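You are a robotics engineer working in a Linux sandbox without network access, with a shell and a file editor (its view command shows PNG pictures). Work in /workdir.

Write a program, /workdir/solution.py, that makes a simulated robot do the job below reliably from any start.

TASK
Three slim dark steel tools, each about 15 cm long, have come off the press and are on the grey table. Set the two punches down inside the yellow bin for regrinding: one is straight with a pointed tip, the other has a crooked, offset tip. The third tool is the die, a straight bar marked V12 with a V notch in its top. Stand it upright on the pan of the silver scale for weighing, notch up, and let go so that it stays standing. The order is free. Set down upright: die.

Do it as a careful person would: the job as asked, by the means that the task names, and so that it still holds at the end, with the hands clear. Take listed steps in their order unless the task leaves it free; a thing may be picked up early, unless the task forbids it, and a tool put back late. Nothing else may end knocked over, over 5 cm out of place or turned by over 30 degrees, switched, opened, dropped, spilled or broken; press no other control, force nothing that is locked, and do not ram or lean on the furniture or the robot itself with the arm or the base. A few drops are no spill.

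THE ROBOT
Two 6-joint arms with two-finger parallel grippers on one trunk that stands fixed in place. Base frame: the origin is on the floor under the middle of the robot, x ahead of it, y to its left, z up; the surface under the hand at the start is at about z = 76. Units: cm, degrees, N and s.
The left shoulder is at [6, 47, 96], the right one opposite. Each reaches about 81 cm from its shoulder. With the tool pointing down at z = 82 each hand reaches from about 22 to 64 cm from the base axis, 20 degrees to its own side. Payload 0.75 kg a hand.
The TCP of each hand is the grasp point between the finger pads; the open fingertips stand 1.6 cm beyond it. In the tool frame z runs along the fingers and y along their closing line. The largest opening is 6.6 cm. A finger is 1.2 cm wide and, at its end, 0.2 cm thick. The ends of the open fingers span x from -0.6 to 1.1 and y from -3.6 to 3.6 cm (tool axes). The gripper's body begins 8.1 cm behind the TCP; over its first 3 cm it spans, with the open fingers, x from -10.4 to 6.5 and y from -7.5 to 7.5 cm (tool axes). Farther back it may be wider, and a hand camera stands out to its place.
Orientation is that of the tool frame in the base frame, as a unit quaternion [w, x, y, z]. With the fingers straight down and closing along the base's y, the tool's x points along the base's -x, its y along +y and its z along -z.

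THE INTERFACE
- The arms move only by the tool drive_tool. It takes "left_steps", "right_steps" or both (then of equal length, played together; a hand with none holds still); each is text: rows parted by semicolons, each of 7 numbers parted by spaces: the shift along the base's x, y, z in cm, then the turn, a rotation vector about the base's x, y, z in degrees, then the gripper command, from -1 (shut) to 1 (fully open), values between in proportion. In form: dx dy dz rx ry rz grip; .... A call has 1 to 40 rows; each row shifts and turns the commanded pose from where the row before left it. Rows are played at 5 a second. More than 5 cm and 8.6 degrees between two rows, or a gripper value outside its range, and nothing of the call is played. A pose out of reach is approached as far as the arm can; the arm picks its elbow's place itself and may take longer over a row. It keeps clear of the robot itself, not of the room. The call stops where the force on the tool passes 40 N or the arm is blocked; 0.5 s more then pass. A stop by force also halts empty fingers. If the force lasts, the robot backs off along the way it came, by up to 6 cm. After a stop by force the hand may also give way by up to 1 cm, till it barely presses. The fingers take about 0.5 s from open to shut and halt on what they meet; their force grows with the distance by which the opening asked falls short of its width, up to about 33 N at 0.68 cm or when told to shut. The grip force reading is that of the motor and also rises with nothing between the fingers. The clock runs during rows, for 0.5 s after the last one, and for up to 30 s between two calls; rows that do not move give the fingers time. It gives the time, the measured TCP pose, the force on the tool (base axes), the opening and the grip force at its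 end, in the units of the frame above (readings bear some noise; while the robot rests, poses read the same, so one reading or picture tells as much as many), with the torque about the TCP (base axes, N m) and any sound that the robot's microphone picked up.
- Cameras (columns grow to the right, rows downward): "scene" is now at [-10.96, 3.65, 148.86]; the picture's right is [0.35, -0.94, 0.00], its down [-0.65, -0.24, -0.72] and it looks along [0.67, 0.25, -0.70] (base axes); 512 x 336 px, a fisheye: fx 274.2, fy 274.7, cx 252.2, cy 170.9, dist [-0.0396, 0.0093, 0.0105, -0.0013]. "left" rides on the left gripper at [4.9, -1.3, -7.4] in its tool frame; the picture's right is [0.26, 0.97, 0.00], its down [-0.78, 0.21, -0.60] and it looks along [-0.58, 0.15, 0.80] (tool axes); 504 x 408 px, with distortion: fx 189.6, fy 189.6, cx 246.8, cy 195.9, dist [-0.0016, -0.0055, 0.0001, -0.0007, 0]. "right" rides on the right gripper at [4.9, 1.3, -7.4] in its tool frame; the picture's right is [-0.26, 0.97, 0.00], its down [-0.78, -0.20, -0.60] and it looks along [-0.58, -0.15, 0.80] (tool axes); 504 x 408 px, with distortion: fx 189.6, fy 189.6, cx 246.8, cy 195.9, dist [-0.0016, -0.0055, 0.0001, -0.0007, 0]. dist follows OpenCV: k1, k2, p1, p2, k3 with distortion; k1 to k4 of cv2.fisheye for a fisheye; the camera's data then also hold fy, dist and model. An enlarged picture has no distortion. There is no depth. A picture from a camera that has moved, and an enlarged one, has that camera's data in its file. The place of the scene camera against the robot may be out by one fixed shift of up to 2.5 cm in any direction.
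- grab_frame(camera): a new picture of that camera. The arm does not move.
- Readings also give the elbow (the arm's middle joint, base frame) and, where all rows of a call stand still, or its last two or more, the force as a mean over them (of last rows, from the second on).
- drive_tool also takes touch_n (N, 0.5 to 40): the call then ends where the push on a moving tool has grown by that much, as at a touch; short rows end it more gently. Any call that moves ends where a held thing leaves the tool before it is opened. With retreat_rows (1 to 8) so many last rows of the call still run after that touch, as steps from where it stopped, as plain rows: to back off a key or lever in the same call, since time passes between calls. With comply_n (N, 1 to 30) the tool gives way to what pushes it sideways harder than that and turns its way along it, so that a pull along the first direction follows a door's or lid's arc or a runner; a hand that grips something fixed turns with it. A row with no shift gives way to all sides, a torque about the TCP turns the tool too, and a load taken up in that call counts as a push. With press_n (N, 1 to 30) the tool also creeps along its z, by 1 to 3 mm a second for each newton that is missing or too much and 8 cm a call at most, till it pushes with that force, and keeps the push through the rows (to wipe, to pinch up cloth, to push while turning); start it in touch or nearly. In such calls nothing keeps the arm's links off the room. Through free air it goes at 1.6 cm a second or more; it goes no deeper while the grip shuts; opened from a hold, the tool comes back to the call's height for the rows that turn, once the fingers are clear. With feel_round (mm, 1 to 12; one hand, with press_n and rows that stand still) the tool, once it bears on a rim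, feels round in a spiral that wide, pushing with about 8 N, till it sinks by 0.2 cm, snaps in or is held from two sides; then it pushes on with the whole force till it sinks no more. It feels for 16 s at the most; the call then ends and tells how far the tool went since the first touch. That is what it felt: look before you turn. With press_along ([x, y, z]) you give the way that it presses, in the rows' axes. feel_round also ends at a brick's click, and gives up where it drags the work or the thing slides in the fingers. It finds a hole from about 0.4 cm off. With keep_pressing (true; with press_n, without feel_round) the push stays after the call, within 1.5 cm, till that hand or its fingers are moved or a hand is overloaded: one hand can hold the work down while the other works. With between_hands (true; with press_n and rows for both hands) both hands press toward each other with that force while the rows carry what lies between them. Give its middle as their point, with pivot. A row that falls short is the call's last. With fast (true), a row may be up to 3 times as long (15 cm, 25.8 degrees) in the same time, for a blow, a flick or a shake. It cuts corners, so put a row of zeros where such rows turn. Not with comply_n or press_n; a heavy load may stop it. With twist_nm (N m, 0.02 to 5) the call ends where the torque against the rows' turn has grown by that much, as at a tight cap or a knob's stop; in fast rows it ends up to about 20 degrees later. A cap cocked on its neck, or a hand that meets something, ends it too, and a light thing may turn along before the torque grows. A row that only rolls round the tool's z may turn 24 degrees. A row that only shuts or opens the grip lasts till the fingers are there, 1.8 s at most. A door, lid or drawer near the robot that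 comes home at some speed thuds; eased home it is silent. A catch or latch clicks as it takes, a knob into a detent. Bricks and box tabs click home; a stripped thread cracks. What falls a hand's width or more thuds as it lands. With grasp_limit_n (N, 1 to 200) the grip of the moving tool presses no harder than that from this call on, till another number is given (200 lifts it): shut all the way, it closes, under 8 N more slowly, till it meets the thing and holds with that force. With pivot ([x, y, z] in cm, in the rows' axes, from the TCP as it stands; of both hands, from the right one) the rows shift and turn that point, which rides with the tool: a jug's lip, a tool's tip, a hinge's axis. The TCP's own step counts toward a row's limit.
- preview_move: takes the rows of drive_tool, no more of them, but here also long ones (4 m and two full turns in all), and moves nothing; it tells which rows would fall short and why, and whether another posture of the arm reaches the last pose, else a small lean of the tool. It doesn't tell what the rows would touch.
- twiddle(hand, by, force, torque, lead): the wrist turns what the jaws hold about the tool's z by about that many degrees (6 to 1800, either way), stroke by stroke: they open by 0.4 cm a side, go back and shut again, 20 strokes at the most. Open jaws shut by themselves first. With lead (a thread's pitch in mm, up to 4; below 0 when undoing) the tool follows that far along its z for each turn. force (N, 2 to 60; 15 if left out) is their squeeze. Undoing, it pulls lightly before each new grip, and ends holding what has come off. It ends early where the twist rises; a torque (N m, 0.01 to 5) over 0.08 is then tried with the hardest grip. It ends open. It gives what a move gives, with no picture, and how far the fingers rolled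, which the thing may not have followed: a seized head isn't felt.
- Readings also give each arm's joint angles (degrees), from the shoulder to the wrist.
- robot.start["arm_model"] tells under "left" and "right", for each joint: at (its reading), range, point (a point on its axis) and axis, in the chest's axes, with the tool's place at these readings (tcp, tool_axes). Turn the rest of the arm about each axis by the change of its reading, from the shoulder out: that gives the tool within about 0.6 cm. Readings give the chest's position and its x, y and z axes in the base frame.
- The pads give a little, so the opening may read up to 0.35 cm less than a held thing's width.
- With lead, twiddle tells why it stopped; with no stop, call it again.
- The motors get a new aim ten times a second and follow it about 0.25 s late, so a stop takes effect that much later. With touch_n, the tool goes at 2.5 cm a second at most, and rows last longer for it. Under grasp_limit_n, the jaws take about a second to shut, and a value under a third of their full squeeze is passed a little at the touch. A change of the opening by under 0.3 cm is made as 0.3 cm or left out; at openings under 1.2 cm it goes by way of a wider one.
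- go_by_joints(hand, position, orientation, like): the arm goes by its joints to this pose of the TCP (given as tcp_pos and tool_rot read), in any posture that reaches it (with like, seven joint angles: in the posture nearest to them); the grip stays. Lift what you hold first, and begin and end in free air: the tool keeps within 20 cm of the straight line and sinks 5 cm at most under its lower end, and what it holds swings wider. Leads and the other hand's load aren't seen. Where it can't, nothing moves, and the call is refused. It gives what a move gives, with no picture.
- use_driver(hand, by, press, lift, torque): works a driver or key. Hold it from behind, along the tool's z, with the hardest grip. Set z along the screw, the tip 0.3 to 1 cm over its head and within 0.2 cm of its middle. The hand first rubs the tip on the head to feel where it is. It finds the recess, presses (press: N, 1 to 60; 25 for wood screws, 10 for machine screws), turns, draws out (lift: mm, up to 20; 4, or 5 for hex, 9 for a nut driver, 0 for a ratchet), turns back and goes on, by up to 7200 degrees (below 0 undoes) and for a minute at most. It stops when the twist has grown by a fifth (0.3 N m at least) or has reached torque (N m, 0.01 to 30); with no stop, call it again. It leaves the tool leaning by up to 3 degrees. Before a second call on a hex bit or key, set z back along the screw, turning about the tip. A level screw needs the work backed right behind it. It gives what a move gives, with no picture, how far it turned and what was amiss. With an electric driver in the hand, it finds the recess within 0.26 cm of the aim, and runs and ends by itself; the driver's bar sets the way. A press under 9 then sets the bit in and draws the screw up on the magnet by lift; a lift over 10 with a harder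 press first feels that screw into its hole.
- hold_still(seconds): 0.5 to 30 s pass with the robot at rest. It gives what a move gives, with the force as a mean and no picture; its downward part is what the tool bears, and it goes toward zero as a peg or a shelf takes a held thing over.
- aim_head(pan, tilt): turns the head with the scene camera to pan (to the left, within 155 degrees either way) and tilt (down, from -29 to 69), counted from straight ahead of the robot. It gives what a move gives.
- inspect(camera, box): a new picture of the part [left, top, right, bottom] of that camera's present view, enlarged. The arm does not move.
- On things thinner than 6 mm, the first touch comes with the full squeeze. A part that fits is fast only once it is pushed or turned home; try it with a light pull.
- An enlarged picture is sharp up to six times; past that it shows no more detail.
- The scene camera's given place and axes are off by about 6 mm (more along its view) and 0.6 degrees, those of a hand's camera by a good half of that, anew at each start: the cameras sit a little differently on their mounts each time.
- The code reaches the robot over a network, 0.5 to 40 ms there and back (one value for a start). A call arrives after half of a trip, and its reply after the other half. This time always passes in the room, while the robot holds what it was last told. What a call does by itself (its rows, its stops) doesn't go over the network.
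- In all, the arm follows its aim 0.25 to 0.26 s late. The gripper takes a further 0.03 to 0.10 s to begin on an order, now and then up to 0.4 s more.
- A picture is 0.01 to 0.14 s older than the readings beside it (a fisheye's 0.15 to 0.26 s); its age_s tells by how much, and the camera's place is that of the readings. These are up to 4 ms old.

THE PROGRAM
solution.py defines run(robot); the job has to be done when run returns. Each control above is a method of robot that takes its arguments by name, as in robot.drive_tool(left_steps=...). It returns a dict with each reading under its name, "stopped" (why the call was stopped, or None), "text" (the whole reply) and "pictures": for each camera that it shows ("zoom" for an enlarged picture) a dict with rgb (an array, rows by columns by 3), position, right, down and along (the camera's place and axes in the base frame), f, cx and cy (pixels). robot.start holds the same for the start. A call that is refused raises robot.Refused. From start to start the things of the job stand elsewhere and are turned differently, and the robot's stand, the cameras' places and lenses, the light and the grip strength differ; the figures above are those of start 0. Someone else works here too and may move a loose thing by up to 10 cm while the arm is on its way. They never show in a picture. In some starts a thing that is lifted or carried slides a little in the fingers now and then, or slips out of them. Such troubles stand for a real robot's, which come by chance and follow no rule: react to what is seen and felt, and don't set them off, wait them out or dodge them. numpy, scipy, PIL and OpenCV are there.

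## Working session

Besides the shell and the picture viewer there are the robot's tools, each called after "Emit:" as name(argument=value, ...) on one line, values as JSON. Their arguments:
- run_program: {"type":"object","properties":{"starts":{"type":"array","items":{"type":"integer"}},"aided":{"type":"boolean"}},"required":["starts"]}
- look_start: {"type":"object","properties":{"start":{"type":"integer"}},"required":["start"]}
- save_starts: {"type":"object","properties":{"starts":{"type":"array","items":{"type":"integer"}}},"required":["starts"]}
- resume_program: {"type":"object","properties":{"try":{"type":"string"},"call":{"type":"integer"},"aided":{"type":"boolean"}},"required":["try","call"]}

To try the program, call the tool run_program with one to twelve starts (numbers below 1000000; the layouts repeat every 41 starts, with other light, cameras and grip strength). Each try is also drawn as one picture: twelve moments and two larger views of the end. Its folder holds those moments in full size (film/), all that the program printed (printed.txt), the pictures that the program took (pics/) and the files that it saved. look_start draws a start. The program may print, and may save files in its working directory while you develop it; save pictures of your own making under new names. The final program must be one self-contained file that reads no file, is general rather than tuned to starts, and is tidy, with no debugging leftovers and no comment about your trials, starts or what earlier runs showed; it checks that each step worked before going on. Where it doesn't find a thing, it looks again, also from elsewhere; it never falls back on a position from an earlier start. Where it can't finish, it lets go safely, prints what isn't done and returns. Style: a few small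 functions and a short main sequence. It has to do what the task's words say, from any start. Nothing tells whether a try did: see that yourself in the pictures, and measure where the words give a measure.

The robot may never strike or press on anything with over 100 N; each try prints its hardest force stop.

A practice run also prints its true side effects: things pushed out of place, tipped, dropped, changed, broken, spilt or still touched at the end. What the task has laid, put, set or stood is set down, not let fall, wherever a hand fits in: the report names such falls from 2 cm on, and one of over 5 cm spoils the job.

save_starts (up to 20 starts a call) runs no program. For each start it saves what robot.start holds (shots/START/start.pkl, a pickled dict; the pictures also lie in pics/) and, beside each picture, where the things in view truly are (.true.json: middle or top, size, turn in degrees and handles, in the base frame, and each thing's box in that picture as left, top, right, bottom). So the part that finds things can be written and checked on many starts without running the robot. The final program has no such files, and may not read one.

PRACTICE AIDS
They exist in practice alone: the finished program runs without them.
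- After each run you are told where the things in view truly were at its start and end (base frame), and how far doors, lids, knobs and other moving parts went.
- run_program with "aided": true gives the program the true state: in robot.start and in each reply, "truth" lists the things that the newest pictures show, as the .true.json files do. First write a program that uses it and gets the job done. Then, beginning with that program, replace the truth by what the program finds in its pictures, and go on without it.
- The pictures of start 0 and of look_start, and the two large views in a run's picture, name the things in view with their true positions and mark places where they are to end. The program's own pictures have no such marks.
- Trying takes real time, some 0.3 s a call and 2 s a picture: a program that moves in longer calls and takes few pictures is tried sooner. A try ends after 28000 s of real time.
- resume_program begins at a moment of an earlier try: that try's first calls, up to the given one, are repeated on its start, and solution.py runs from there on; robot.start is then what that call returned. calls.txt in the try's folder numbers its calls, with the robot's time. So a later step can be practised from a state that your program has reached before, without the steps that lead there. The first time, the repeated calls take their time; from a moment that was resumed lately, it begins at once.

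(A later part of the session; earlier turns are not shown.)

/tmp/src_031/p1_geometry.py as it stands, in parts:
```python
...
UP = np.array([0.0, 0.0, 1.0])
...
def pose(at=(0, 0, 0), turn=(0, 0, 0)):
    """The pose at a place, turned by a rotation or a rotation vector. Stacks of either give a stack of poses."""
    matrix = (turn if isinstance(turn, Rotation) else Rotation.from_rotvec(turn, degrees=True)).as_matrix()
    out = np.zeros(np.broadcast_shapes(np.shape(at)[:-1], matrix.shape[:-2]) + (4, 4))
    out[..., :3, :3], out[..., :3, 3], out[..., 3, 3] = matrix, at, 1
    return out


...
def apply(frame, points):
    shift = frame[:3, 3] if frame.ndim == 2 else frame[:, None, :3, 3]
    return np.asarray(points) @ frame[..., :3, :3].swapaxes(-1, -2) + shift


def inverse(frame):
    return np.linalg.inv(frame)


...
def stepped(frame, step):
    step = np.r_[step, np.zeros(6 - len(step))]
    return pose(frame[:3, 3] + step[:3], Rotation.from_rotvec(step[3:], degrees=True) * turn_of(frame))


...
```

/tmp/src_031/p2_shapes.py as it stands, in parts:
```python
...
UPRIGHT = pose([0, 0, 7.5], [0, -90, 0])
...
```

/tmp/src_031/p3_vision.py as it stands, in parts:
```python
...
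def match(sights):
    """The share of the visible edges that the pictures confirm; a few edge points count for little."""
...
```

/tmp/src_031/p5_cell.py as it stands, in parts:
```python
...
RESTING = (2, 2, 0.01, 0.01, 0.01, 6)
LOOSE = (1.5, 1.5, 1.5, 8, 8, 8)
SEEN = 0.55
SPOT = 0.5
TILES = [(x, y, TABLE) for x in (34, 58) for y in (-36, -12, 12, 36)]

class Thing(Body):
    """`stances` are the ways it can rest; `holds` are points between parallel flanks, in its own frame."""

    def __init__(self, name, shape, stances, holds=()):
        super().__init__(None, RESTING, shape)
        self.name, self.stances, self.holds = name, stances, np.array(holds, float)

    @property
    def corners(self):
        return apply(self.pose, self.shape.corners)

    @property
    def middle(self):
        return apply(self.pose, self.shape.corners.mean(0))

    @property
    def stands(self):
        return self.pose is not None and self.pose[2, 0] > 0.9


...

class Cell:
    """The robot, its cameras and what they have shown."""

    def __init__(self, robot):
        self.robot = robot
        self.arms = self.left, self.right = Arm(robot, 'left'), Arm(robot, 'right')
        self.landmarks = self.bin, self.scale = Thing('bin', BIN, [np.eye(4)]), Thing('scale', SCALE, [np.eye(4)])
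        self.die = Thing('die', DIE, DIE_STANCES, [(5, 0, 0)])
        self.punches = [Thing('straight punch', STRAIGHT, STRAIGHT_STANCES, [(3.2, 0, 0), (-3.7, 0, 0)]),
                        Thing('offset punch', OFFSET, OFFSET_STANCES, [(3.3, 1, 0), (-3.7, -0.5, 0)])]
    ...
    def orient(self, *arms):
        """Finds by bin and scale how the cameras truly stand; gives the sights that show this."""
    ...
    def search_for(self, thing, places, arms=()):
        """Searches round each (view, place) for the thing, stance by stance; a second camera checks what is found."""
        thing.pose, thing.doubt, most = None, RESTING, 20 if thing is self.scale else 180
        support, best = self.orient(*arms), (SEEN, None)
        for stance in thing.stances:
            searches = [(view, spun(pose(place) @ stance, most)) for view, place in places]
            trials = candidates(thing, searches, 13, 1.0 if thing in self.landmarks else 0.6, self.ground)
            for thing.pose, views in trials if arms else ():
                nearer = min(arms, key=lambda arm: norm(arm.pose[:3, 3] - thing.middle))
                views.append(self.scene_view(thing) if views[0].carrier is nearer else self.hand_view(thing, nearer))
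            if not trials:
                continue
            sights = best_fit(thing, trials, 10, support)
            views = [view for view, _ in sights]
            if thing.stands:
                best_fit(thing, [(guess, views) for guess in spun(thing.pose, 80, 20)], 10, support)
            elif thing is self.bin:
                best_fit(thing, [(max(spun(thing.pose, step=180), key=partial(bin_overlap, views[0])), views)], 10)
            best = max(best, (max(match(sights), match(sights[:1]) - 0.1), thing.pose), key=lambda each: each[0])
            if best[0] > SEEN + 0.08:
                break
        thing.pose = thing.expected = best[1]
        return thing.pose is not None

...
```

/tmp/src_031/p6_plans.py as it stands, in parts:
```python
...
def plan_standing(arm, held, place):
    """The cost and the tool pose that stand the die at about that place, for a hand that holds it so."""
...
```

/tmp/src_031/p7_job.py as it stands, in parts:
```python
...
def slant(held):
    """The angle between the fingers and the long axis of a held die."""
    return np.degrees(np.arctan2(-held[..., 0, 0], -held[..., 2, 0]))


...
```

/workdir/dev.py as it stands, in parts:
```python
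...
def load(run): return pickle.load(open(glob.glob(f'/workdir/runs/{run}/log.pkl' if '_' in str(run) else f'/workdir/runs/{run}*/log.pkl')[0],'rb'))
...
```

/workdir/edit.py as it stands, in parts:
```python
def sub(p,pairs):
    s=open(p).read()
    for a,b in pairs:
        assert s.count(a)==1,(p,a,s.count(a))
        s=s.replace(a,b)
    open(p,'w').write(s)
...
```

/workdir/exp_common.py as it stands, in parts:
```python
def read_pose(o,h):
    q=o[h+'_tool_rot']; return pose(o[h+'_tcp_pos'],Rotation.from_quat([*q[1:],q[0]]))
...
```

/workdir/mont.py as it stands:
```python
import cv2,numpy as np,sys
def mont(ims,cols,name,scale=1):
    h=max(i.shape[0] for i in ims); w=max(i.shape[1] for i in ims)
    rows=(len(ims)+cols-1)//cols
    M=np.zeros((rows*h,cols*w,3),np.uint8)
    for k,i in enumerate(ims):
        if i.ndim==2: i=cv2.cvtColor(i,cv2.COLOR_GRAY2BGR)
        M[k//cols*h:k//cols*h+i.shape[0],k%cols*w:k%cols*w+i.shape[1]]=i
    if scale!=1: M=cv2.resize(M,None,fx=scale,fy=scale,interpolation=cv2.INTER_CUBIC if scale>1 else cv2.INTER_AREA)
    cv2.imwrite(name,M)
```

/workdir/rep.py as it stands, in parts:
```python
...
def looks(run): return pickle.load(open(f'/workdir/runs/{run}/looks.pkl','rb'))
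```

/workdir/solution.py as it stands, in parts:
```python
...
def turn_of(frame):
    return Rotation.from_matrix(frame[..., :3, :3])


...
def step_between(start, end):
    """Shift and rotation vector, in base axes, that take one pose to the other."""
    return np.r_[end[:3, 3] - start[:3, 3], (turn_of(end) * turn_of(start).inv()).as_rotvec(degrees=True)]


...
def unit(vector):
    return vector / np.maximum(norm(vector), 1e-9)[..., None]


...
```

View /workdir/v/a.png

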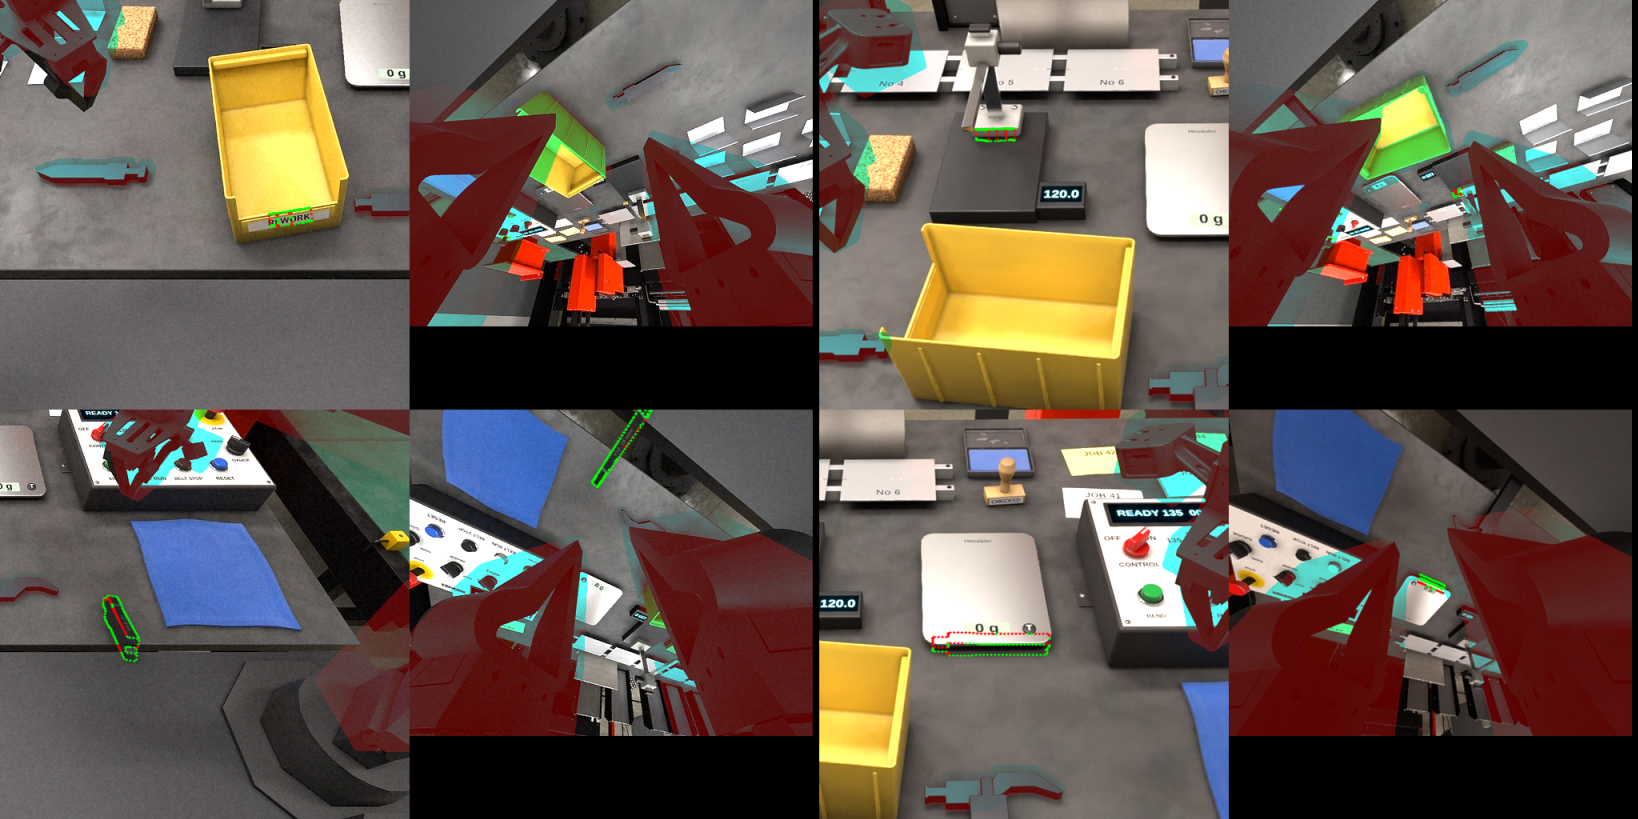

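```bash
cd /workdir && python3 - <<'E'
from edit import *
sub('src/p5_cell.py',[
('''class Thing(Body):
    """`stances` are the ways it can rest; `holds` are points between parallel flanks, in its own frame."""

    def __init__(self, name, shape, stances, holds=()):
        super().__init__(None, RESTING, shape)
        self.name, self.stances, self.holds = name, stances, np.array(holds, float)
''','''class Thing(Body):
    """`stances` are the ways it can rest; `holds` are points between parallel flanks, in its own frame."""

    def __init__(self, name, shape, stances, holds=()):
        super().__init__(None, RESTING, shape)
        self.name, self.holds = name, np.array(holds, float)
        self.stances = [(stance, RESTING) for stance in stances]
        for angle, stance in product(LEANS if holds else (), stances):
            if stance is not UPRIGHT:
                leaning = pose(turn=[0, angle, 0]) @ stance
                self.stances.append((stepped(leaning, -apply(leaning, shape.corners)[:, 2].min() * UP), LOOSE))
'''),
("SEEN = 0.55\n","LEANS = (-16, 16, -36, 36)  # A tool that has fallen may rest with one end on something.\nSEEN = 0.55\n"),
('''        thing.pose, thing.doubt, most = None, RESTING, 20 if thing is self.scale else 180
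        support, best = self.orient(*arms), (SEEN, None)
        for stance in thing.stances:
''','''        thing.pose, most = None, 20 if thing is self.scale else 180
        support, best = self.orient(*arms), (SEEN, None, RESTING)
        for stance, thing.doubt in thing.stances:
'''),
('''            best = max(best, (max(match(sights), match(sights[:1]) - 0.1), thing.pose), key=lambda each: each[0])
            if best[0] > SEEN + 0.08:
                break
        thing.pose = thing.expected = best[1]
''','''            best = max(best, (credit(thing, sights), thing.pose, thing.doubt), key=lambda each: each[0])
            if best[0] > SEEN + 0.08:
                break
        thing.pose = thing.expected = best[1]
        thing.doubt = best[2]
'''),
('''class Cell:
''','''def credit(thing, sights):
    """How far a find is to be believed. A leaning tool is easily mistaken, so both cameras have to show it."""
    if thing.doubt is LOOSE:
        return np.sqrt(match(sights[:1]) * match(sights[1:])) - 0.06
    return max(match(sights), match(sights[:1]) - 0.1)


class Cell:
''')])
E
./mk.sh dev
```

```text
(no output)
```

Emit:
resume_program(try="032_start147", call=51, aided=true)

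```text
start 147: the program ran to its end; ended at 666 s after 445 calls; force stops 13, the hardest at 40 N; side effects: none; picture: runs/036_start147/film.png
truly, at the start (base frame, cm): straight punch middle [36.0, 31.0, 76.7], turned -90.0 degrees; parts bin middle [38.0, 4.7, 82.2], turned -79.0 degrees; offset punch middle [31.5, -14.0, 76.7], turned -171.0 degrees; bending die middle [28.2, -28.6, 83.5], turned 79.0 degrees; parts scale pan top [64.8, -15.0, 77.8], turned -90.0 degrees; bend key middle [54.5, -35.0, 84.3], slid to -0.0 (shut 0.0, open 0.5); parts scale tare button middle [54.4, -20.5, 77.9], slid to -0.0 (shut 0.0, open 0.2); control switch middle [63.2, -35.0, 84.7], turned to 45.0 degrees (shut -45.0, open 45.0); parts scale middle [63.0, -15.0, 76.9], turned -90.0 degrees; microfibre cloth middle [35.7, -49.2, 76.3], its own corners [[24.8, -37.9, 76.3], [24.3, -59.4, 76.4], [45.9, -60.0, 76.3], [46.5, -38.6, 76.4]], 100% lying open
truly, at the end (base frame, cm): straight punch middle [36.7, 4.8, 77.1], turned 154.0 degrees; parts bin middle [38.0, 4.7, 82.2], turned -79.0 degrees; offset punch middle [37.9, 2.0, 78.3], turned -50.0 degrees; bending die middle [62.7, -16.1, 85.3], turned -159.0 degrees; parts scale pan top [64.8, -15.0, 77.8], turned -90.0 degrees; bend key middle [54.5, -35.0, 84.3], slid to -0.0 (shut 0.0, open 0.5); belt run key middle [54.5, -42.0, 84.3], slid to -0.0 (shut 0.0, open 0.5); parts scale tare button middle [54.4, -20.5, 77.9], slid to -0.0 (shut 0.0, open 0.2); microfibre cloth middle [35.7, -49.2, 76.3], its own corners [[24.8, -37.9, 76.3], [24.3, -59.4, 76.4], [45.9, -60.0, 76.3], [46.5, -38.6, 76.4]], 100% lying open; belt stop key middle [54.5, -49.0, 84.3], slid to -0.0 (shut 0.0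, open 0.5); control switch middle [63.2, -35.0, 84.7], turned to 45.0 degrees (shut -45.0, open 45.0); angle bracket middle [56.8, 42.0, 78.7], turned -87.0 degrees; gauge slider middle [70.7, 14.7, 92.0], slid to 0.0 (shut 0.0, open 9.8); angle dial middle [63.2, -43.5, 84.7], turned to -50.0 degrees (shut -50.0, open 50.0); counter reset key middle [54.5, -56.0, 84.3], slid to -0.0 (shut 0.0, open 0.5)
truly, parts that move: bend key slides from 0 (shut) to 5 (open) mm: -0 at the start, -0 to -0 on the way, -0 at the end; parts scale tare button slides from 0 (shut) to 2 (open) mm: -0 at the start, -0 to -0 on the way, -0 at the end; control switch turns from -45 (shut) to 45 (open) degrees: 45 at the start, 45 to 45 on the way, 45 at the end; belt run key slides from 0 (shut) to 5 (open) mm: -0 at the start, -0 to -0 on the way, -0 at the end; belt stop key slides from 0 (shut) to 5 (open) mm: -0 at the start, -0 to -0 on the way, -0 at the end; angle dial turns from -50 (shut) to 50 (open) degrees: -50 at the start, -50 to -50 on the way, -50 at the end; counter reset key slides from 0 (shut) to 5 (open) mm: -0 at the start, -0 to -0 on the way, -0 at the end; gauge slider slides from 0 (shut) to 98 (open) mm: 0 at the start, 0 to 0 on the way, 0 at the end
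the right hand does not get down
the right arm was stopped on its way
the right arm was stopped on its way
the right arm was stopped on its way
the right arm was stopped on its way
the die left the fingers
the offset punch has been moved
the offset punch left the fingers
```

```bash
cd /workdir && grep -v '  orient' runs/036_start147/dbg.txt | awk '{n=substr($0,2)+0} n>=25&&n<=95' | sed 's/  */ /g' | cut -c1-230 | head -75
```

```text
[ 25 78.4] search_for True 0.75 die at [ 22.6 -28.2 80.5] az 168 lean 54.9 low 75.64 | TRUE [23.3, -28.3, 81.0] yaw 81.0 tilt 53 low 74.9 48.5s
[ 27 78.4] search_for True 0.72 straight punch at [34.8 32.1 76.7] az 90 lean 90.0 low 76.00 | TRUE [36.0, 31.0, 76.7] yaw -90.0 tilt 90 low 76.0 4.3s
[ 29 78.4] search_for True 0.72 offset punch at [ 30.5 -13. 76.8] az -89 lean 90.0 low 76.00 | TRUE [31.5, -14.0, 76.7] yaw -171.0 tilt 90 low 76.0 4.8s
[ 29 78.4] >> pick right die 
[ 30 125.1] l 20 d [ 0.7 21.7 -0.1 0.4 0.5 44.7] at [ 30. 46.7 104.8] q [115. 3. 87. -1.] F [ 9. -1. 4.] w 6.6 0.1 
[ 31 126.5] r 3 d [0. 0. 0. 0. 0. 0.] at [ 30.2 -24.8 105.4] q [95. 1. 92. -2.] F [-3. -2. -2.] w 6.6 0.1 
[ 32 132.7] r 28 d [-11.4 -2.5 -10.1 33.9 8.6 125.2] at [ 19. -27.3 96. ] q [ 120. 23. 92. -138.] F [3. 1. 6.] w 6.6 0.0 
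[ 36 132.7] look_at True 0.55 [0.55] die at [ 23.1 -27.5 80.5] az 167 lean 56.0 low 75.68 | TRUE [23.3, -28.3, 81.0] yaw 81.0 tilt 54 low 74.9 [ 0. -0.1 0. 0.8 -0.7 -0.5] 0.9s
[ 37 135.8] r 8 d [ 0.1 0.9 -7.9 0.3 -1.8 -0.8] at [ 19.2 -26.5 87.9] q [ 126. 24. 75. -142.] F [3. 2. 6.] w 6.6 0.0 
[ 41 135.8] look_at True 0.62 [0.61, 0.62] die at [ 22.7 -27.9 79.9] az 167 lean 54.8 low 74.94 | TRUE [23.3, -28.3, 81.0] yaw 81.0 tilt 54 low 74.9 [-0. -0. -0.5 -1.6 -0.6 1.6] 0.6s
[ 42 137.9] r 4 d [-0.5 -0.5 -2.6 0.5 1.9 0.2] at [ 18.5 -27. 85.3] q [ 128. 25. 71. -146.] F [3. 2. 5.] w 6.6 0.0 
[ 43 142.3] r 19 d [ 0. 0. -2.7 0. 0. 0. ] at [ 18.5 -27.1 85.2] q [ 129. 25. 71. -146.] F [1. 0. 6.] w 6.6 0.1 
[ 44 146.4] r 18 d [ 0. 0. -2.7 0. 0. 0. ] at [ 18.4 -27.2 85.2] q [ 129. 25. 71. -146.] F [1. 0. 5.] w 6.6 0.1 
[ 45 150.6] r 18 d [ 0. 0. -2.6 0. 0. 0. ] at [ 18.4 -27.2 85.1] q [ 129. 25. 71. -146.] F [ 0. -0. 4.] w 6.6 0.1 
[ 46 154.7] r 18 d [ 0. 0. -2.6 0. 0. 0. ] at [ 18.4 -27.2 85.1] q [ 129. 25. 71. -146.] F [-1. -1. 3.] w 6.6 0.1 
[ 46 154.7] !! TROUBLE the right hand does not get down
[ 46 154.7] >> pick right die 
[ 47 155.9] r 3 d [0. 0. 0. 0. 0. 0.] at [ 18.4 -27.2 85.1] q [ 129. 25. 71. -146.] F [-1. -0. 3.] w 6.6 0.0 
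[ 48 157.2] r 4 d [ 0.4 0.2 10.1 -2.6 -18.2 1.6] at [ 18.6 -27.2 94.4] q [ 125. 14. 79. -128.] F [-1. -1. -9.] w 6.6 0.1 
[ 52 157.2] look_at True 0.60 [0.53, 0.6] die at [ 22.9 -27.8 79.8] az 168 lean 55.6 low 74.98 | TRUE [23.3, -28.3, 81.0] yaw 81.0 tilt 54 low 74.9 [ 0. -0.1 -0.4 -1.7 -0.9 1.4] 0.6s
[ 53 159.9] r 7 d [ 0.3 0.3 -6.5 1.2 -2.1 0.3] at [ 19.3 -26.7 88.8] q [ 132. 14. 64. -132.] F [3. 1. 7.] w 6.6 0.1 
[ 54 161.0] r 3 d [-0.3 -0.1 -1.1 -1. 1.3 -0.1] at [ 18.9 -26.7 87.7] q [ 132. 15. 63. -132.] F [3. 3. 7.] w 6.6 0.0 
[ 58 161.0] look_at True 0.63 [0.59, 0.67] die at [ 23.1 -28.2 79.1] az 166 lean 52.9 low 74.00 | TRUE [23.4, -28.3, 81.0] yaw 81.0 tilt 54 low 74.9 [-0.1 0. -0.3 -2.5 -0.9 1. ] 0.6s
[ 59 163.3] r 5 d [ 0.5 -0.5 -3.1 0.3 3. -1.4] at [ 19.4 -27.2 84.6] q [ 133. 17. 59. -136.] F [3. 2. 6.] w 6.6 0.1 
[ 60 167.6] r 19 d [ 0. 0. -2.8 0. 0. 0. ] at [ 19.5 -27.2 82. ] q [ 134. 19. 53. -138.] F [3. 2. 6.] w 6.6 0.0 
[ 64 167.6] look_at True 0.60 [0.6] die at [ 23.9 -28.2 79.3] az 167 lean 46.5 low 73.61 | TRUE [23.4, -28.3, 81.0] yaw 81.0 tilt 54 low 74.9 [-0.1 0. -0. -2.2 -0.9 0.9] 0.9s
[ 65 170.1] r 3 d [0. 0. 0. 0. 0. 0.] at [ 19.4 -27.2 81.9] q [ 134. 19. 53. -139.] F [4. 4. 5.] w 1.27 32.9 
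[ 66 172.3] r 8 d [0. 0. 5.5 0. 0. 0. ] at [ 18.8 -27.9 86.4] q [ 133. 17. 64. -135.] F [ -2. -1. -16.] w 1.27 32.8 
[ 70 172.3] look_at_load 0.64 0.52 [0.57, 0.52] die at [ 22.1 -29. 81.8] az -10 lean 13.5 low 74.32 ax [-12.3 5.2] | TRUE [22.2, -29.0, 83.5] yaw 79.0 tilt 13 low 75.7 [ 0.1 0.1 -0.1 -0.9 0.9 -0.8] 0.8s
[ 70 172.3] >> stand_on_pan right
[ 70 172.3] >> swing_plumb right
[ 70 172.3] >> carry_to_pan right left
[ 71 181.8] r 40 d [ 32. 5.4 9.1 8.1 -0.1 -107.5] at [ 50.8 -22.1 95.2] q [ 88. 25. 54. -52.] F [-17. -8. -6.] w 1.12 33.3 
[ 72 184.4] r 10 d [ 13. 7.1 0. 2.2 -4. -42.5] at [ 64.1 -14.9 94.1] q [44. -7. 57. 13.] F [-29. -18. -11.] w 1.12 32.8 
[ 73 185.5] l 3 d [0. 0. 0. 0. 0. 0.] at [ 29.9 46.7 104.9] q [115. 3. 87. -1.] F [ 1. -0. -0.] w 6.6 0.1 
[ 74 192.3] l 31 d [ 17.2 -43. -4.2 -28.7 -27.7 -46. ] at [ 47.2 3.6 100.6] q [77. 6. 39. -4.] F [-1. -0. 4.] w 6.6 0.0 
[ 82 192.3] look_at_load 0.84 0.72 [0.78, 0.68, 0.71] die at [ 63.2 -15.7 89.7] az -165 lean 18.6 low 82.36 ax [-18.3 0.3] | TRUE [62.7, -15.8, 89.8] yaw -75.0 tilt 19 low 82.0 [ 0.5 -0. 0.2 -2.6 0.1 0.5] [-0.5 0.1 0.2 -0.6 -3.9 -
[ 82 192.3] >> swing_plumb right
[ 83 195.4] r 32 d [-22.9 -10.4 -2.7 8.9 -7.6 -24.6] at [ 63.9 -15. 89.6] q [53. -8. 48. 15.] F [-26. -15. -8.] w 1.12 33.1 STOP stopped in row 3 (right hand): the force on the tool passed its limit at 40 N (the reading 
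[ 84 198.3] r 40 d [-16. -8.7 13.2 7. -4.6 -19.8] at [ 64. -15.2 89.6] q [ 66. -12. 32. 20.] F [-3. -2. -2.] w 1.12 32.8 STOP stopped in row 12 (right hand): the force on the tool passed its limit at 40 N (the readin 
[ 85 201.6] r 40 d [-5.7 -3.1 13.2 1.8 0.6 -6.9] at [ 63.7 -15.3 89.6] q [ 66. -12. 32. 20.] F [-3. -1. -3.] w 1.12 32.7 STOP stopped in row 13 (right hand): the force on the tool passed its limit at 40 N (the readin 
[ 85 201.6] !! TROUBLE the right arm was stopped on its way
[ 85 201.6] !! TROUBLE the right arm was stopped on its way
[ 85 201.6] >> stand_on_pan right
[ 85 201.6] >> swing_plumb right
[ 86 203.1] r 32 d [-22.4 -10. 1.8 5.5 0.2 -24. ] at [ 63.6 -15.3 89.6] q [ 66. -12. 33. 20.] F [-3. -2. -1.] w 1.12 33.3 STOP stopped in row 5 (right hand): the force on the tool passed its limit at 40 N (the reading 
[ 87 205.8] r 40 d [-17.1 -9.3 13.2 4.8 0.1 -21.4] at [ 63.3 -15.4 89.6] q [ 66. -12. 34. 20.] F [-2. -1. -3.] w 1.12 32.9 STOP stopped in row 11 (right hand): the force on the tool passed its limit at 40 N (the readin 
[ 88 209.5] r 40 d [-5.6 -3.1 13.2 2. 0.2 -6.9] at [ 62.9 -15.5 89.5] q [ 66. -11. 35. 19.] F [-2. -1. -2.] w 1.12 33.5 STOP stopped in row 15 (right hand): the force on the tool passed its limit at 40 N (the readin 
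[ 88 209.5] !! TROUBLE the right arm was stopped on its way
[ 88 209.5] !! TROUBLE the right arm was stopped on its way
[ 88 209.5] >> stand_on_pan right
[ 88 209.5] >> swing_plumb right
[ 89 211.1] r 32 d [-21.7 -9.7 1.9 6.4 -1.9 -24. ] at [ 62.7 -15.6 89.4] q [ 66. -11. 36. 20.] F [-2. -1. 0.] w 1.12 33.3 STOP stopped in row 5 (right hand): the force on the tool passed its limit at 40 N (the reading 
[ 90 213.8] r 40 d [-16.3 -8.9 13.4 5.4 -2. -20.8] at [ 62.4 -15.8 89.4] q [ 66. -11. 37. 19.] F [-1. -0. -2.] w 1.12 32.9 STOP stopped in row 11 (right hand): the force on the tool passed its limit at 40 N (the readin 
[ 91 217.3] r 40 d [-5.6 -3.1 13.4 2.5 -0.5 -7.2] at [ 62.1 -16. 89.3] q [ 66. -11. 39. 19.] F [ 1. 1. -3.] w 1.12 33.0 STOP stopped in row 15 (right hand): the force on the tool passed its limit at 40 N (the readin 
[ 91 217.3] !! TROUBLE the right arm was stopped on its way
[ 91 217.3] !! TROUBLE the right arm was stopped on its way
[ 91 217.3] >> stand_on_pan right
[ 91 217.3] >> swing_plumb right
[ 92 219.0] r 32 d [-20.9 -9.3 2.1 7.5 -5. -23.7] at [ 61.8 -16.2 89.2] q [ 66. -11. 40. 19.] F [2. 2. 2.] w 1.12 32.9 STOP stopped in row 6 (right hand): the force on the tool passed its limit at 40 N (the reading 
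[ 93 221.3] r 40 d [-16.8 -9.1 13.6 7.1 -4.6 -22.1] at [ 61.6 -16.4 89.2] q [ 66. -11. 41. 19.] F [ 1. 0. -2.] w 1.12 33.2 STOP stopped in row 9 (right hand): the force on the tool passed its limit at 40 N (the reading 
[ 94 225.0] r 40 d [-5.2 -2.8 13.7 2.9 -1.1 -6.9] at [ 61.2 -16.6 89.2] q [ 66. -11. 42. 19.] F [ 3. 1. -1.] w 1.12 32.3 STOP stopped in row 16 (right hand): the force on the tool passed its limit at 40 N (the readin 
[ 94 225.0] !! TROUBLE the right arm was stopped on its way
[ 94 225.0] !! TROUBLE the right arm was stopped on its way
[ 94 225.0] >> stand_on_pan right
[ 94 225.0] >> swing_plumb right
[ 95 226.7] r 32 d [-20. -8.7 2.3 8.6 -7.8 -23.3] at [ 61. -16.7 89.2] q [ 67. -11. 43. 19.] F [ 1. -1. -2.] w 1.12 32.9 STOP stopped in row 6 (right hand): the force on the tool passed its limit at 40 N (the reading 
```

```bash
cd /workdir && cp -r src /tmp/src_036 && sed -n '132,146p' runs/036_start147/calls.txt | cut -c1-200; python3 - <<'E'
from rep import *
L=load('036_start147')
for i in (72,83,84,86,87):
    print(i,L[i][2]['stopped']); print(np.round(L[i][2]['right_joint angles']))
print(L[84][2]['text'][:1200])
E
cat exp_common.py | head -30
```

```text
132 192.5 s inspect
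133 192.9 s inspect
134 192.9 s inspect
135 193.0 s inspect
136 193.1 s inspect
137 193.6 s inspect
138 195.4 s drive_tool
139 198.3 s drive_tool
140 201.6 s drive_tool
141 203.1 s drive_tool
142 205.8 s drive_tool
143 209.5 s drive_tool
144 211.1 s drive_tool
145 213.8 s drive_tool
146 217.3 s drive_tool
72 None
[31. 47.  0. 44. -7. 57. 13.]
83 stopped in row 3 (right hand): the force on the tool passed its limit at 40 N (the readings are from after the stop); the commanded pose is now the measured one
[31. 47.  0. 53. -8. 48. 15.]
84 stopped in row 12 (right hand): the force on the tool passed its limit at 40 N (the readings are from after the stop); the commanded pose is now the measured one
[ 31.  43.   0.  66. -12.  32.  20.]
86 stopped in row 5 (right hand): the force on the tool passed its limit at 40 N (the readings are from after the stop); the commanded pose is now the measured one
[ 31.  42.   0.  66. -12.  33.  20.]
87 stopped in row 11 (right hand): the force on the tool passed its limit at 40 N (the readings are from after the stop); the commanded pose is now the measured one
[ 31.  42.   0.  66. -12.  34.  20.]
time_s: 198.3
left_tcp_pos: [47.2, 3.69, 100.45]
left_tool_rot: [0.305, 0.367, 0.864, -0.161]
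left_ft_force: [-3.6, 4.4, -2.5]
left_torque: [-0.14, -0.09, 0.02]
left_grip_width: 6.6
left_grip_force: 0.1
left_joint angles: [45.2, 23.5, 0.0, 77.1, 5.9, 39.4, -4.1]
left_elbow: [18.29, 34.69, 121.22]
right_tcp_pos: [63.96, -15.15, 89.62]
right_tool_rot: [0.342, -0.154, 0.924, 0.071]
right_ft_force: [-3.2, -1.9, -2.0]
right_torque: [0.08, -0.35, 0.07]
right_grip_width: 1.12
right_grip_force: 32.8
right_joint angles: [30.7, 42.6, 0.0, 65.5, -11.8, 32.0, 19.5]
right_elbow: [27.2, -34.39, 114.1]
right joints allow a turn about the tool's z of: [150.0, -190.0]
chest position: [0.0, 0.01, 95.99]
chest axes: [[1.0, 0.0, 0.0], [0.0, 1.0, 0.0], [0.0, 0.0, 1.0]]
head pan, tilt: [0.1, 46.0]
stops so far: 2, the hardest at 40 N
stopped in row 12 (right hand): the force on the tool passed its limit at 40 N (the readings are from after the stop); the commanded pose is now the measured one

def read_pose(o,h):
    q=o[h+'_tool_rot']; return pose(o[h+'_tcp_pos'],Rotation.from_quat([*q[1:],q[0]]))
DOWN=pose(turn=[0,180,0])
def tool(at,az,tilt=0): return pose(at,[0,0,az])@pose(turn=[0,-tilt,0])@DOWN
class X:
    def __init__(s,robot): s.r=robot; s.o=robot.start; s.cmd={h:read_pose(s.o,h) for h in('left','right')}; s.g={'left':1,'right':1}
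    def read(s,h): return read_pose(s.o,h)
    def to(s,h,T,g=None,speed=3,still=0,say=True,**k):
        if g is not None: s.g[h]=g
        d=step_between(s.cmd[h],T); n=int(max(1,np.ceil(norm(d[:3])/speed),np.ceil(norm(d[3:])/min(8,speed*3))))
        rows=[[*d/n,s.g[h]]]*n+[[0]*6+[s.g[h]]]*still
        s.o=s.r.drive_tool(**{h+'_steps':';'.join(' '.join('%.4f'%v for v in r) for r in rows)},**k); s.cmd[h]=T
        if say: print(h[0],'cmd',T[:3,3],'lag',step_between(T,s.read(h)),np.array(s.o[h+'_joint angles'])[[0,1,3,4,5,6]],s.o[h+'_ft_force'],s.o[h+'_grip_width'],s.o[h+'_grip_force'],s.o['stopped'] or '')
    def by(s,h,d,**k): s.to(h,stepped(s.cmd[h],d),**k)
    def settle(s,h,T,n=3):
        for _ in range(n): s.by(h,step_between(s.read(h),T)*.8,speed=1)
    def hand(s,h,box=[0,0,504,408]): return s.r.inspect(camera=h,box=box)
    def truth(s,name):
        o=s.r.grab_frame(camera='scene'); t=[t for t in o['truth'] if t['name']==name]; print('   TRUTH',[(a['centre'],a['yaw'],a['tilt'],a['foot_top_z']) for a in t])
```

```bash
cd /workdir && cat > v/expA.py <<'E'
def run(robot):
    np.set_printoptions(precision=1,suppress=True,linewidth=170)
    o=robot.hold_still(seconds=0.5); T=read_pose(o,'right')
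    G=stepped(T,[-22.9,-10.4,3,8.9,-7.6,-24.6])
    def say(t,o): print(t,o['time_s'],o['right_tcp_pos'],np.round(o['right_joint angles']),o['right_ft_force'],o['right_grip_width'],o['stopped'])
    say('before',o)
    q=turn_of(G).as_quat()
    try:
        o=robot.go_by_joints(hand='right',position=[float(v) for v in G[:3,3]],orientation=[float(v) for v in np.roll(q,1)],like=o['right_joint angles']); say('joints',o); print(o['text'][-300:])
    except robot.Refused as e: print('refused',e)
E
cat src/p1*.py exp_common.py v/expA.py > solution.py
```

```text
(no output)
```

Emit:
resume_program(try="036_start147", call=137)

```text
start 147: the program ran to its end; ended at 196 s after 2 calls; force stops 1, the hardest at 40 N; side effects: die12 is still touched; picture: runs/037_start147/film.png
truly, at the start (base frame, cm): straight punch middle [36.0, 31.0, 76.7], turned -90.0 degrees; parts bin middle [38.0, 4.7, 82.2], turned -79.0 degrees; offset punch middle [31.5, -14.0, 76.7], turned -171.0 degrees; bending die middle [28.2, -28.6, 83.5], turned 79.0 degrees; parts scale pan top [64.8, -15.0, 77.8], turned -90.0 degrees; bend key middle [54.5, -35.0, 84.3], slid to -0.0 (shut 0.0, open 0.5); parts scale tare button middle [54.4, -20.5, 77.9], slid to -0.0 (shut 0.0, open 0.2); control switch middle [63.2, -35.0, 84.7], turned to 45.0 degrees (shut -45.0, open 45.0); parts scale middle [63.0, -15.0, 76.9], turned -90.0 degrees; microfibre cloth middle [35.7, -49.2, 76.3], its own corners [[24.8, -37.9, 76.3], [24.3, -59.4, 76.4], [45.9, -60.0, 76.3], [46.5, -38.6, 76.4]], 100% lying open
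truly, at the end (base frame, cm): straight punch middle [36.0, 31.0, 76.7], turned -90.0 degrees; parts bin middle [38.0, 4.7, 82.2], turned -79.0 degrees; offset punch middle [31.5, -14.0, 76.7], turned -171.0 degrees; bending die middle [61.4, -16.2, 85.0], turned -91.0 degrees; parts scale pan top [64.8, -15.0, 77.8], turned -90.0 degrees; parts scale middle [63.0, -15.0, 76.9], turned -90.0 degrees; parts scale tare button middle [54.4, -20.5, 77.9], slid to -0.0 (shut 0.0, open 0.2); control switch middle [63.2, -35.0, 84.7], turned to 45.0 degrees (shut -45.0, open 45.0); rubber stamp middle [84.0, -20.0, 79.9], turned -84.0 degrees; aluminium blank middle [86.7, -1.5, 78.3], turned -90.0 degrees; gauge slider middle [70.7, 14.7, 92.0], slid to 0.0 (shut 0.0, open 9.8); angle dial middle [63.2, -43.5, 84.7], turned to -50.0 degrees (shut -50.0, open 50.0); height gauge middle [65.8, 11.8, 85.8], turned -90.0 degrees; job card middle [83.0, -36.0, 76.0], its own corners [[79.7, -29.4, 76.0], [78.8, -42.1, 76.0], [86.3, -42.6, 76.0], [87.2, -29.9, 76.0]], 100% lying open; other half of the number six blank middle [89.5, -1.5, 78.3], turned to -0.0 degrees (shut 0.0, open 90.0); ink pad middle [97.0, -20.0, 76.8], turned -90.0 degrees
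truly, parts that move: bend key slides from 0 (shut) to 5 (open) mm: -0 at the start, -0 to -0 on the way, -0 at the end; parts scale tare button slides from 0 (shut) to 2 (open) mm: -0 at the start, -0 to -0 on the way, -0 at the end; control switch turns from -45 (shut) to 45 (open) degrees: 45 at the start, 45 to 45 on the way, 45 at the end; belt run key slides from 0 (shut) to 5 (open) mm: -0 at the start, -0 to -0 on the way, -0 at the end; belt stop key slides from 0 (shut) to 5 (open) mm: -0 at the start, -0 to -0 on the way, -0 at the end; angle dial turns from -50 (shut) to 50 (open) degrees: -50 at the start, -50 to -50 on the way, -50 at the end; counter reset key slides from 0 (shut) to 5 (open) mm: -0 at the start, -0 to -0 on the way, -0 at the end; gauge slider slides from 0 (shut) to 98 (open) mm: 0 at the start, 0 to 0 on the way, 0 at the end
before 194.6 [64.14, -14.89, 94.14] [31. 47.  0. 45. -7. 57. 13.] [-17.3, -10.1, -7.9] 1.27 None
joints 195.8 [62.67, -15.57, 90.2] [ 31.  47.   0.  52. -10.  55.  19.] [-27.7, -16.7, -9.5] 0.37 stopped (right hand): the force on the tool passed its limit at 40 N (the readings are from after the stop); the commanded pose is now the measured one
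0.01, 95.99]
chest axes: [[1.0, 0.0, -0.0001], [0.0, 1.0, 0.0], [0.0001, 0.0, 1.0]]
head pan, tilt: [0.1, 46.0]
stops so far: 1, the hardest at 40 N
stopped (right hand): the force on the tool passed its limit at 40 N (the readings are from after the stop); the commanded pose is now the measured one
```

```bash
cd /workdir && cat > v/expB.py <<'E'
def run(robot):
    np.set_printoptions(precision=1,suppress=True,linewidth=170)
    o=robot.hold_still(seconds=0.5); T=read_pose(o,'right')
    def say(t,o): print(t,o['right_tcp_pos'],np.round(o['right_joint angles'])[[1,3,5]],o['right_ft_force'],o['right_grip_width'],(o['stopped'] or '')[:30])
    say('before',o)
    S=np.array([6,-47,96.]); axis=unit(np.cross(T[:3,3]-S,UP))
    def about(T,c,a): return pose(c,axis*a)@pose(-np.array(c))@T
    def go(T,G,n=3):
        d=step_between(T,G)/n
        return robot.drive_tool(right_steps=';'.join([' '.join('%.4f'%v for v in (*d,-1))]*n))
    for i in range(6):
        G=about(T,S,3); o=go(T,G); T=G; say('shoulder',o)
        if o['stopped']: T=read_pose(o,'right')
    for i in range(8):
        E=np.array(o['right_elbow']); G=about(T,E,-5); G=about(G,G[:3,3]-20*G[:3,2],5); G=about(G,S,1.5*(i>2)); o=go(T,G); T=G; say('elbow',o)
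        if o['stopped']: T=read_pose(o,'right')
E
cat src/p1*.py exp_common.py v/expB.py > solution.py
```

```text
(no output)
```

Emit:
resume_program(try="036_start147", call=137)

```text
start 147: the program ran to its end; ended at 211 s after 15 calls; force stops 3, the hardest at 40 N; side effects: die12 tipped; picture: runs/038_start147/film.png
truly, at the start (base frame, cm): straight punch middle [36.0, 31.0, 76.7], turned -90.0 degrees; parts bin middle [38.0, 4.7, 82.2], turned -79.0 degrees; offset punch middle [31.5, -14.0, 76.7], turned -171.0 degrees; bending die middle [28.2, -28.6, 83.5], turned 79.0 degrees; parts scale pan top [64.8, -15.0, 77.8], turned -90.0 degrees; bend key middle [54.5, -35.0, 84.3], slid to -0.0 (shut 0.0, open 0.5); parts scale tare button middle [54.4, -20.5, 77.9], slid to -0.0 (shut 0.0, open 0.2); control switch middle [63.2, -35.0, 84.7], turned to 45.0 degrees (shut -45.0, open 45.0); parts scale middle [63.0, -15.0, 76.9], turned -90.0 degrees; microfibre cloth middle [35.7, -49.2, 76.3], its own corners [[24.8, -37.9, 76.3], [24.3, -59.4, 76.4], [45.9, -60.0, 76.3], [46.5, -38.6, 76.4]], 100% lying open
truly, at the end (base frame, cm): straight punch middle [36.0, 31.0, 76.7], turned -90.0 degrees; parts bin middle [38.0, 4.7, 82.2], turned -79.0 degrees; offset punch middle [31.5, -14.0, 76.7], turned -171.0 degrees; bending die middle [61.9, -15.8, 79.7], turned -70.0 degrees; parts scale pan top [64.8, -15.0, 77.8], turned -90.0 degrees; parts scale middle [63.0, -15.0, 76.9], turned -90.0 degrees; parts scale tare button middle [54.4, -20.5, 77.9], slid to -0.0 (shut 0.0, open 0.2); control switch middle [63.2, -35.0, 84.7], turned to 45.0 degrees (shut -45.0, open 45.0); bend key middle [54.5, -35.0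, 84.3], slid to -0.0 (shut 0.0, open 0.5); rubber stamp middle [84.0, -20.0, 79.9], turned -84.0 degrees; belt run key middle [54.5, -42.0, 84.3], slid to -0.0 (shut 0.0, open 0.5); gauge slider middle [70.7, 14.7, 92.0], slid to 0.0 (shut 0.0, open 9.8); aluminium blank middle [86.7, -1.5, 78.3], turned -90.0 degrees; job card middle [83.0, -36.0, 76.0], its own corners [[79.7, -29.4, 76.0], [78.8, -42.1, 76.0], [86.3, -42.6, 76.0], [87.2, -29.9, 76.0]], 100% lying open; height gauge middle [65.8, 11.8, 85.8], turned -90.0 degrees; belt stop key middle [54.5, -49.0, 84.3], slid to -0.0 (shut 0.0, open 0.5)
truly, parts that move: bend key slides from 0 (shut) to 5 (open) mm: -0 at the start, -0 to -0 on the way, -0 at the end; parts scale tare button slides from 0 (shut) to 2 (open) mm: -0 at the start, -0 to -0 on the way, -0 at the end; control switch turns from -45 (shut) to 45 (open) degrees: 45 at the start, 45 to 45 on the way, 45 at the end; gauge slider slides from 0 (shut) to 98 (open) mm: 0 at the start, 0 to 0 on the way, 0 at the end; angle dial turns from -50 (shut) to 50 (open) degrees: -50 at the start, -50 to -50 on the way, -50 at the end; belt run key slides from 0 (shut) to 5 (open) mm: -0 at the start, -0 to -0 on the way, -0 at the end; other half of the number six blank turns from 0 (shut) to 90 (open) degrees: -0 at the start, -0 to -0 on the way, -0 at the end; belt stop key slides from 0 (shut) to 5 (open) mm: -0 at the start, -0 to -0 on the way, -0 at the end
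before [64.14, -14.89, 94.14] [47. 45. 57.] [-17.3, -10.1, -7.9] 1.27 
shoulder [64.3, -14.82, 95.16] [47. 43. 58.] [-1.1, 0.1, -11.1] 1.27 
shoulder [64.35, -14.82, 95.66] [47. 42. 58.] [15.2, 9.5, -18.2] 1.27 
shoulder [64.4, -14.75, 95.71] [47. 42. 58.] [-3.7, -1.7, -2.9] 1.27 stopped in row 2 (right hand):
shoulder [64.32, -14.86, 95.67] [47. 42. 59.] [21.3, 11.9, -6.9] 1.27 
shoulder [64.27, -14.79, 95.65] [47. 42. 59.] [-10.0, -5.3, -5.4] 1.27 stopped in row 3 (right hand):
shoulder [64.16, -14.9, 95.36] [47. 43. 59.] [7.5, 4.6, -12.9] 1.27 
elbow [64.0, -14.9, 94.47] [47. 44. 58.] [-29.5, -18.0, -11.1] 1.27 stopped in row 3 (right hand):
elbow [63.8, -14.96, 91.65] [47. 49. 53.] [13.4, 8.4, -0.7] 1.27 
elbow [63.78, -15.05, 90.13] [47. 54. 48.] [20.6, 11.5, 6.5] 1.27 
elbow [63.55, -15.22, 90.14] [44. 58. 43.] [17.3, 11.3, 9.7] 1.27 
elbow [63.16, -15.44, 90.1] [42. 64. 37.] [14.0, 9.1, 12.7] 1.27 
elbow [62.62, -15.72, 89.98] [40. 69. 32.] [12.7, 7.4, 12.9] 1.27 
elbow [61.95, -16.04, 89.77] [38. 75. 27.] [8.3, 5.4, 17.5] 1.27 
elbow [60.47, -16.97, 86.6] [38. 81. 22.] [0.3, 1.5, 0.1] 0.0 stopped in row 3 (right hand):
```

```bash
cd /workdir && export OMP_NUM_THREADS=1 && for r in $(ls -d runs/02[2-9]_* runs/03[0-6]_*); do [ -f $r/dbg.txt ] && grep -v '  orient' $r/dbg.txt | awk -v r=${r#runs/} '/>> swing_plumb/{s=1;o=""; n=0; next} s&&/look_at_load/{match($0,/lean [0-9.]*/); o=o" "substr($0,RSTART+5,RLENGTH-5); n++} s&&/STOP/{o=o" S"} s&&/(>>|!!)/{if(o!="")print r,prev,o; s=0} !s&&/look_at_load/{match($0,/die at \[[^]]*\]/); prev=substr($0,RSTART+7,RLENGTH-7); match($0,/lean [0-9.]*/); prev=prev" "substr($0,RSTART,RLENGTH)" ->"}'; done | sed 's/  */ /g' | head -70
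```

```text
022_start34 [ 41. -23.1 78.4] lean 67.0 -> 5.9
022_start51 [ 37.4 -23.5 78.6] lean 70.0 -> 14.8 18.5
022_start75 [ 39.7 -24.9 79.2] lean 69.5 -> 8.0
024_start103 [ 48.2 -13.9 78.4] lean 79.0 -> S
024_start103 [ 36.1 -24.1 78.9] lean 68.7 -> 3.9
026_start152 [ 61.4 -18.2 86.5] lean 12.4 -> S S S
026_start152 [ 61.4 -18.2 86.5] lean 12.4 -> S S S
026_start152 [ 61.4 -18.2 86.5] lean 12.4 -> S S S
026_start152 [ 61.4 -18.2 86.5] lean 12.4 -> S S S
026_start152 [ 61.4 -18.2 86.5] lean 12.4 -> S S S
026_start152 [ 61.4 -18.2 86.5] lean 12.4 -> S S S
026_start152 [ 61.4 -18.2 86.5] lean 12.4 -> S 14.2
026_start152 [ 58.4 -17.7 85.2] lean 5.1 -> S S S
026_start152 [ 58.4 -17.7 85.2] lean 5.1 -> S S S
026_start152 [ 45.5 -19.2 79.7] lean 79.9 -> 5.8
033_start147 [ 23. -37.5 79.9] lean 66.9 -> S
036_start147 [ 63.2 -15.7 89.7] lean 18.6 -> S S S
036_start147 [ 63.2 -15.7 89.7] lean 18.6 -> S S S
036_start147 [ 63.2 -15.7 89.7] lean 18.6 -> S S S
036_start147 [ 63.2 -15.7 89.7] lean 18.6 -> S S S
036_start147 [ 63.2 -15.7 89.7] lean 18.6 -> S
036_start147 [ 35.2 -15.9 79.1] lean 69.3 -> 8.6
```

```bash
cd /workdir && export OMP_NUM_THREADS=1 && cat > v/slants.py <<'E'
import sys; sys.path.insert(0,'/workdir')
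from dev import *
import os
out=[]
for d in sorted(glob.glob('runs/02[3-6]_*')+glob.glob('runs/03[0-6]_*')):
    if not os.path.exists(d+'/looks.pkl'): continue
    K=[k for k in pickle.load(open(d+'/looks.pkl','rb')) if k['name']=='look_at_load' and k['args']==['right','left']]
    if len(K)<2: continue
    q=[k['arms']['right'][0]['right_joint angles'][3] for k in K]
    k=K[1]; o,err=k['arms']['right'][:2]; T=read_pose(o,'right')@err; held=inverse(T)@k['things']['die'][0]
    class A(Arm):
        def __init__(s): s.shoulder=np.array([6,-47,96.])
    pan=k['things']['scale'][0][:3,3]+(1.8,0,1.8)
    out.append((round(plan_standing(A(),held,pan)[0],1),round(float(slant(held))),round(min(q)),len(K),d[5:],np.round(pan[:2])))
for o in sorted(out,key=lambda o:-o[0])[:22]: print(*o)
print(len(out), np.percentile([o[1] for o in out],[0,10,50,90,100]))
E
python3 v/slants.py
```

```text
11.9 32 38 3 024_start103 [ 70. -15.]
6.3 38 48 4 023_start82 [ 70. -15.]
3.2 38 16 7 030_start186 [ 65. -10.]
2.4 27 50 4 030_start119 [ 65. -16.]
2.0 35 44 4 036_start147 [ 66. -15.]
1.6 36 56 2 025_start106 [ 66. -15.]
1.6 37 31 8 026_start152 [ 65. -16.]
1.6 43 53 4 031_start118 [ 70. -15.]
1.5 46 54 4 024_start99 [ 71. -15.]
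1.5 44 52 4 030_start118 [ 70. -15.]
1.5 44 51 4 031_start123 [ 70. -15.]
1.4 43 55 4 025_start107 [ 65. -10.]
1.4 47 55 4 026_start140 [ 70. -15.]
1.4 45 48 4 026_start155 [ 66. -10.]
1.4 45 54 4 030_start140 [ 70. -15.]
1.4 46 53 4 030_start181 [ 70. -15.]
1.3 45 54 4 023_start90 [ 65. -10.]
1.3 45 53 4 024_start100 [ 65. -10.]
1.3 46 56 4 024_start104 [ 65. -10.]
1.3 46 52 4 024_start94 [ 65. -10.]
1.3 46 53 4 024_start96 [ 65. -10.]
1.3 45 57 4 025_start108 [ 66. -10.]
73 [27. 38. 45. 47. 50.]
```

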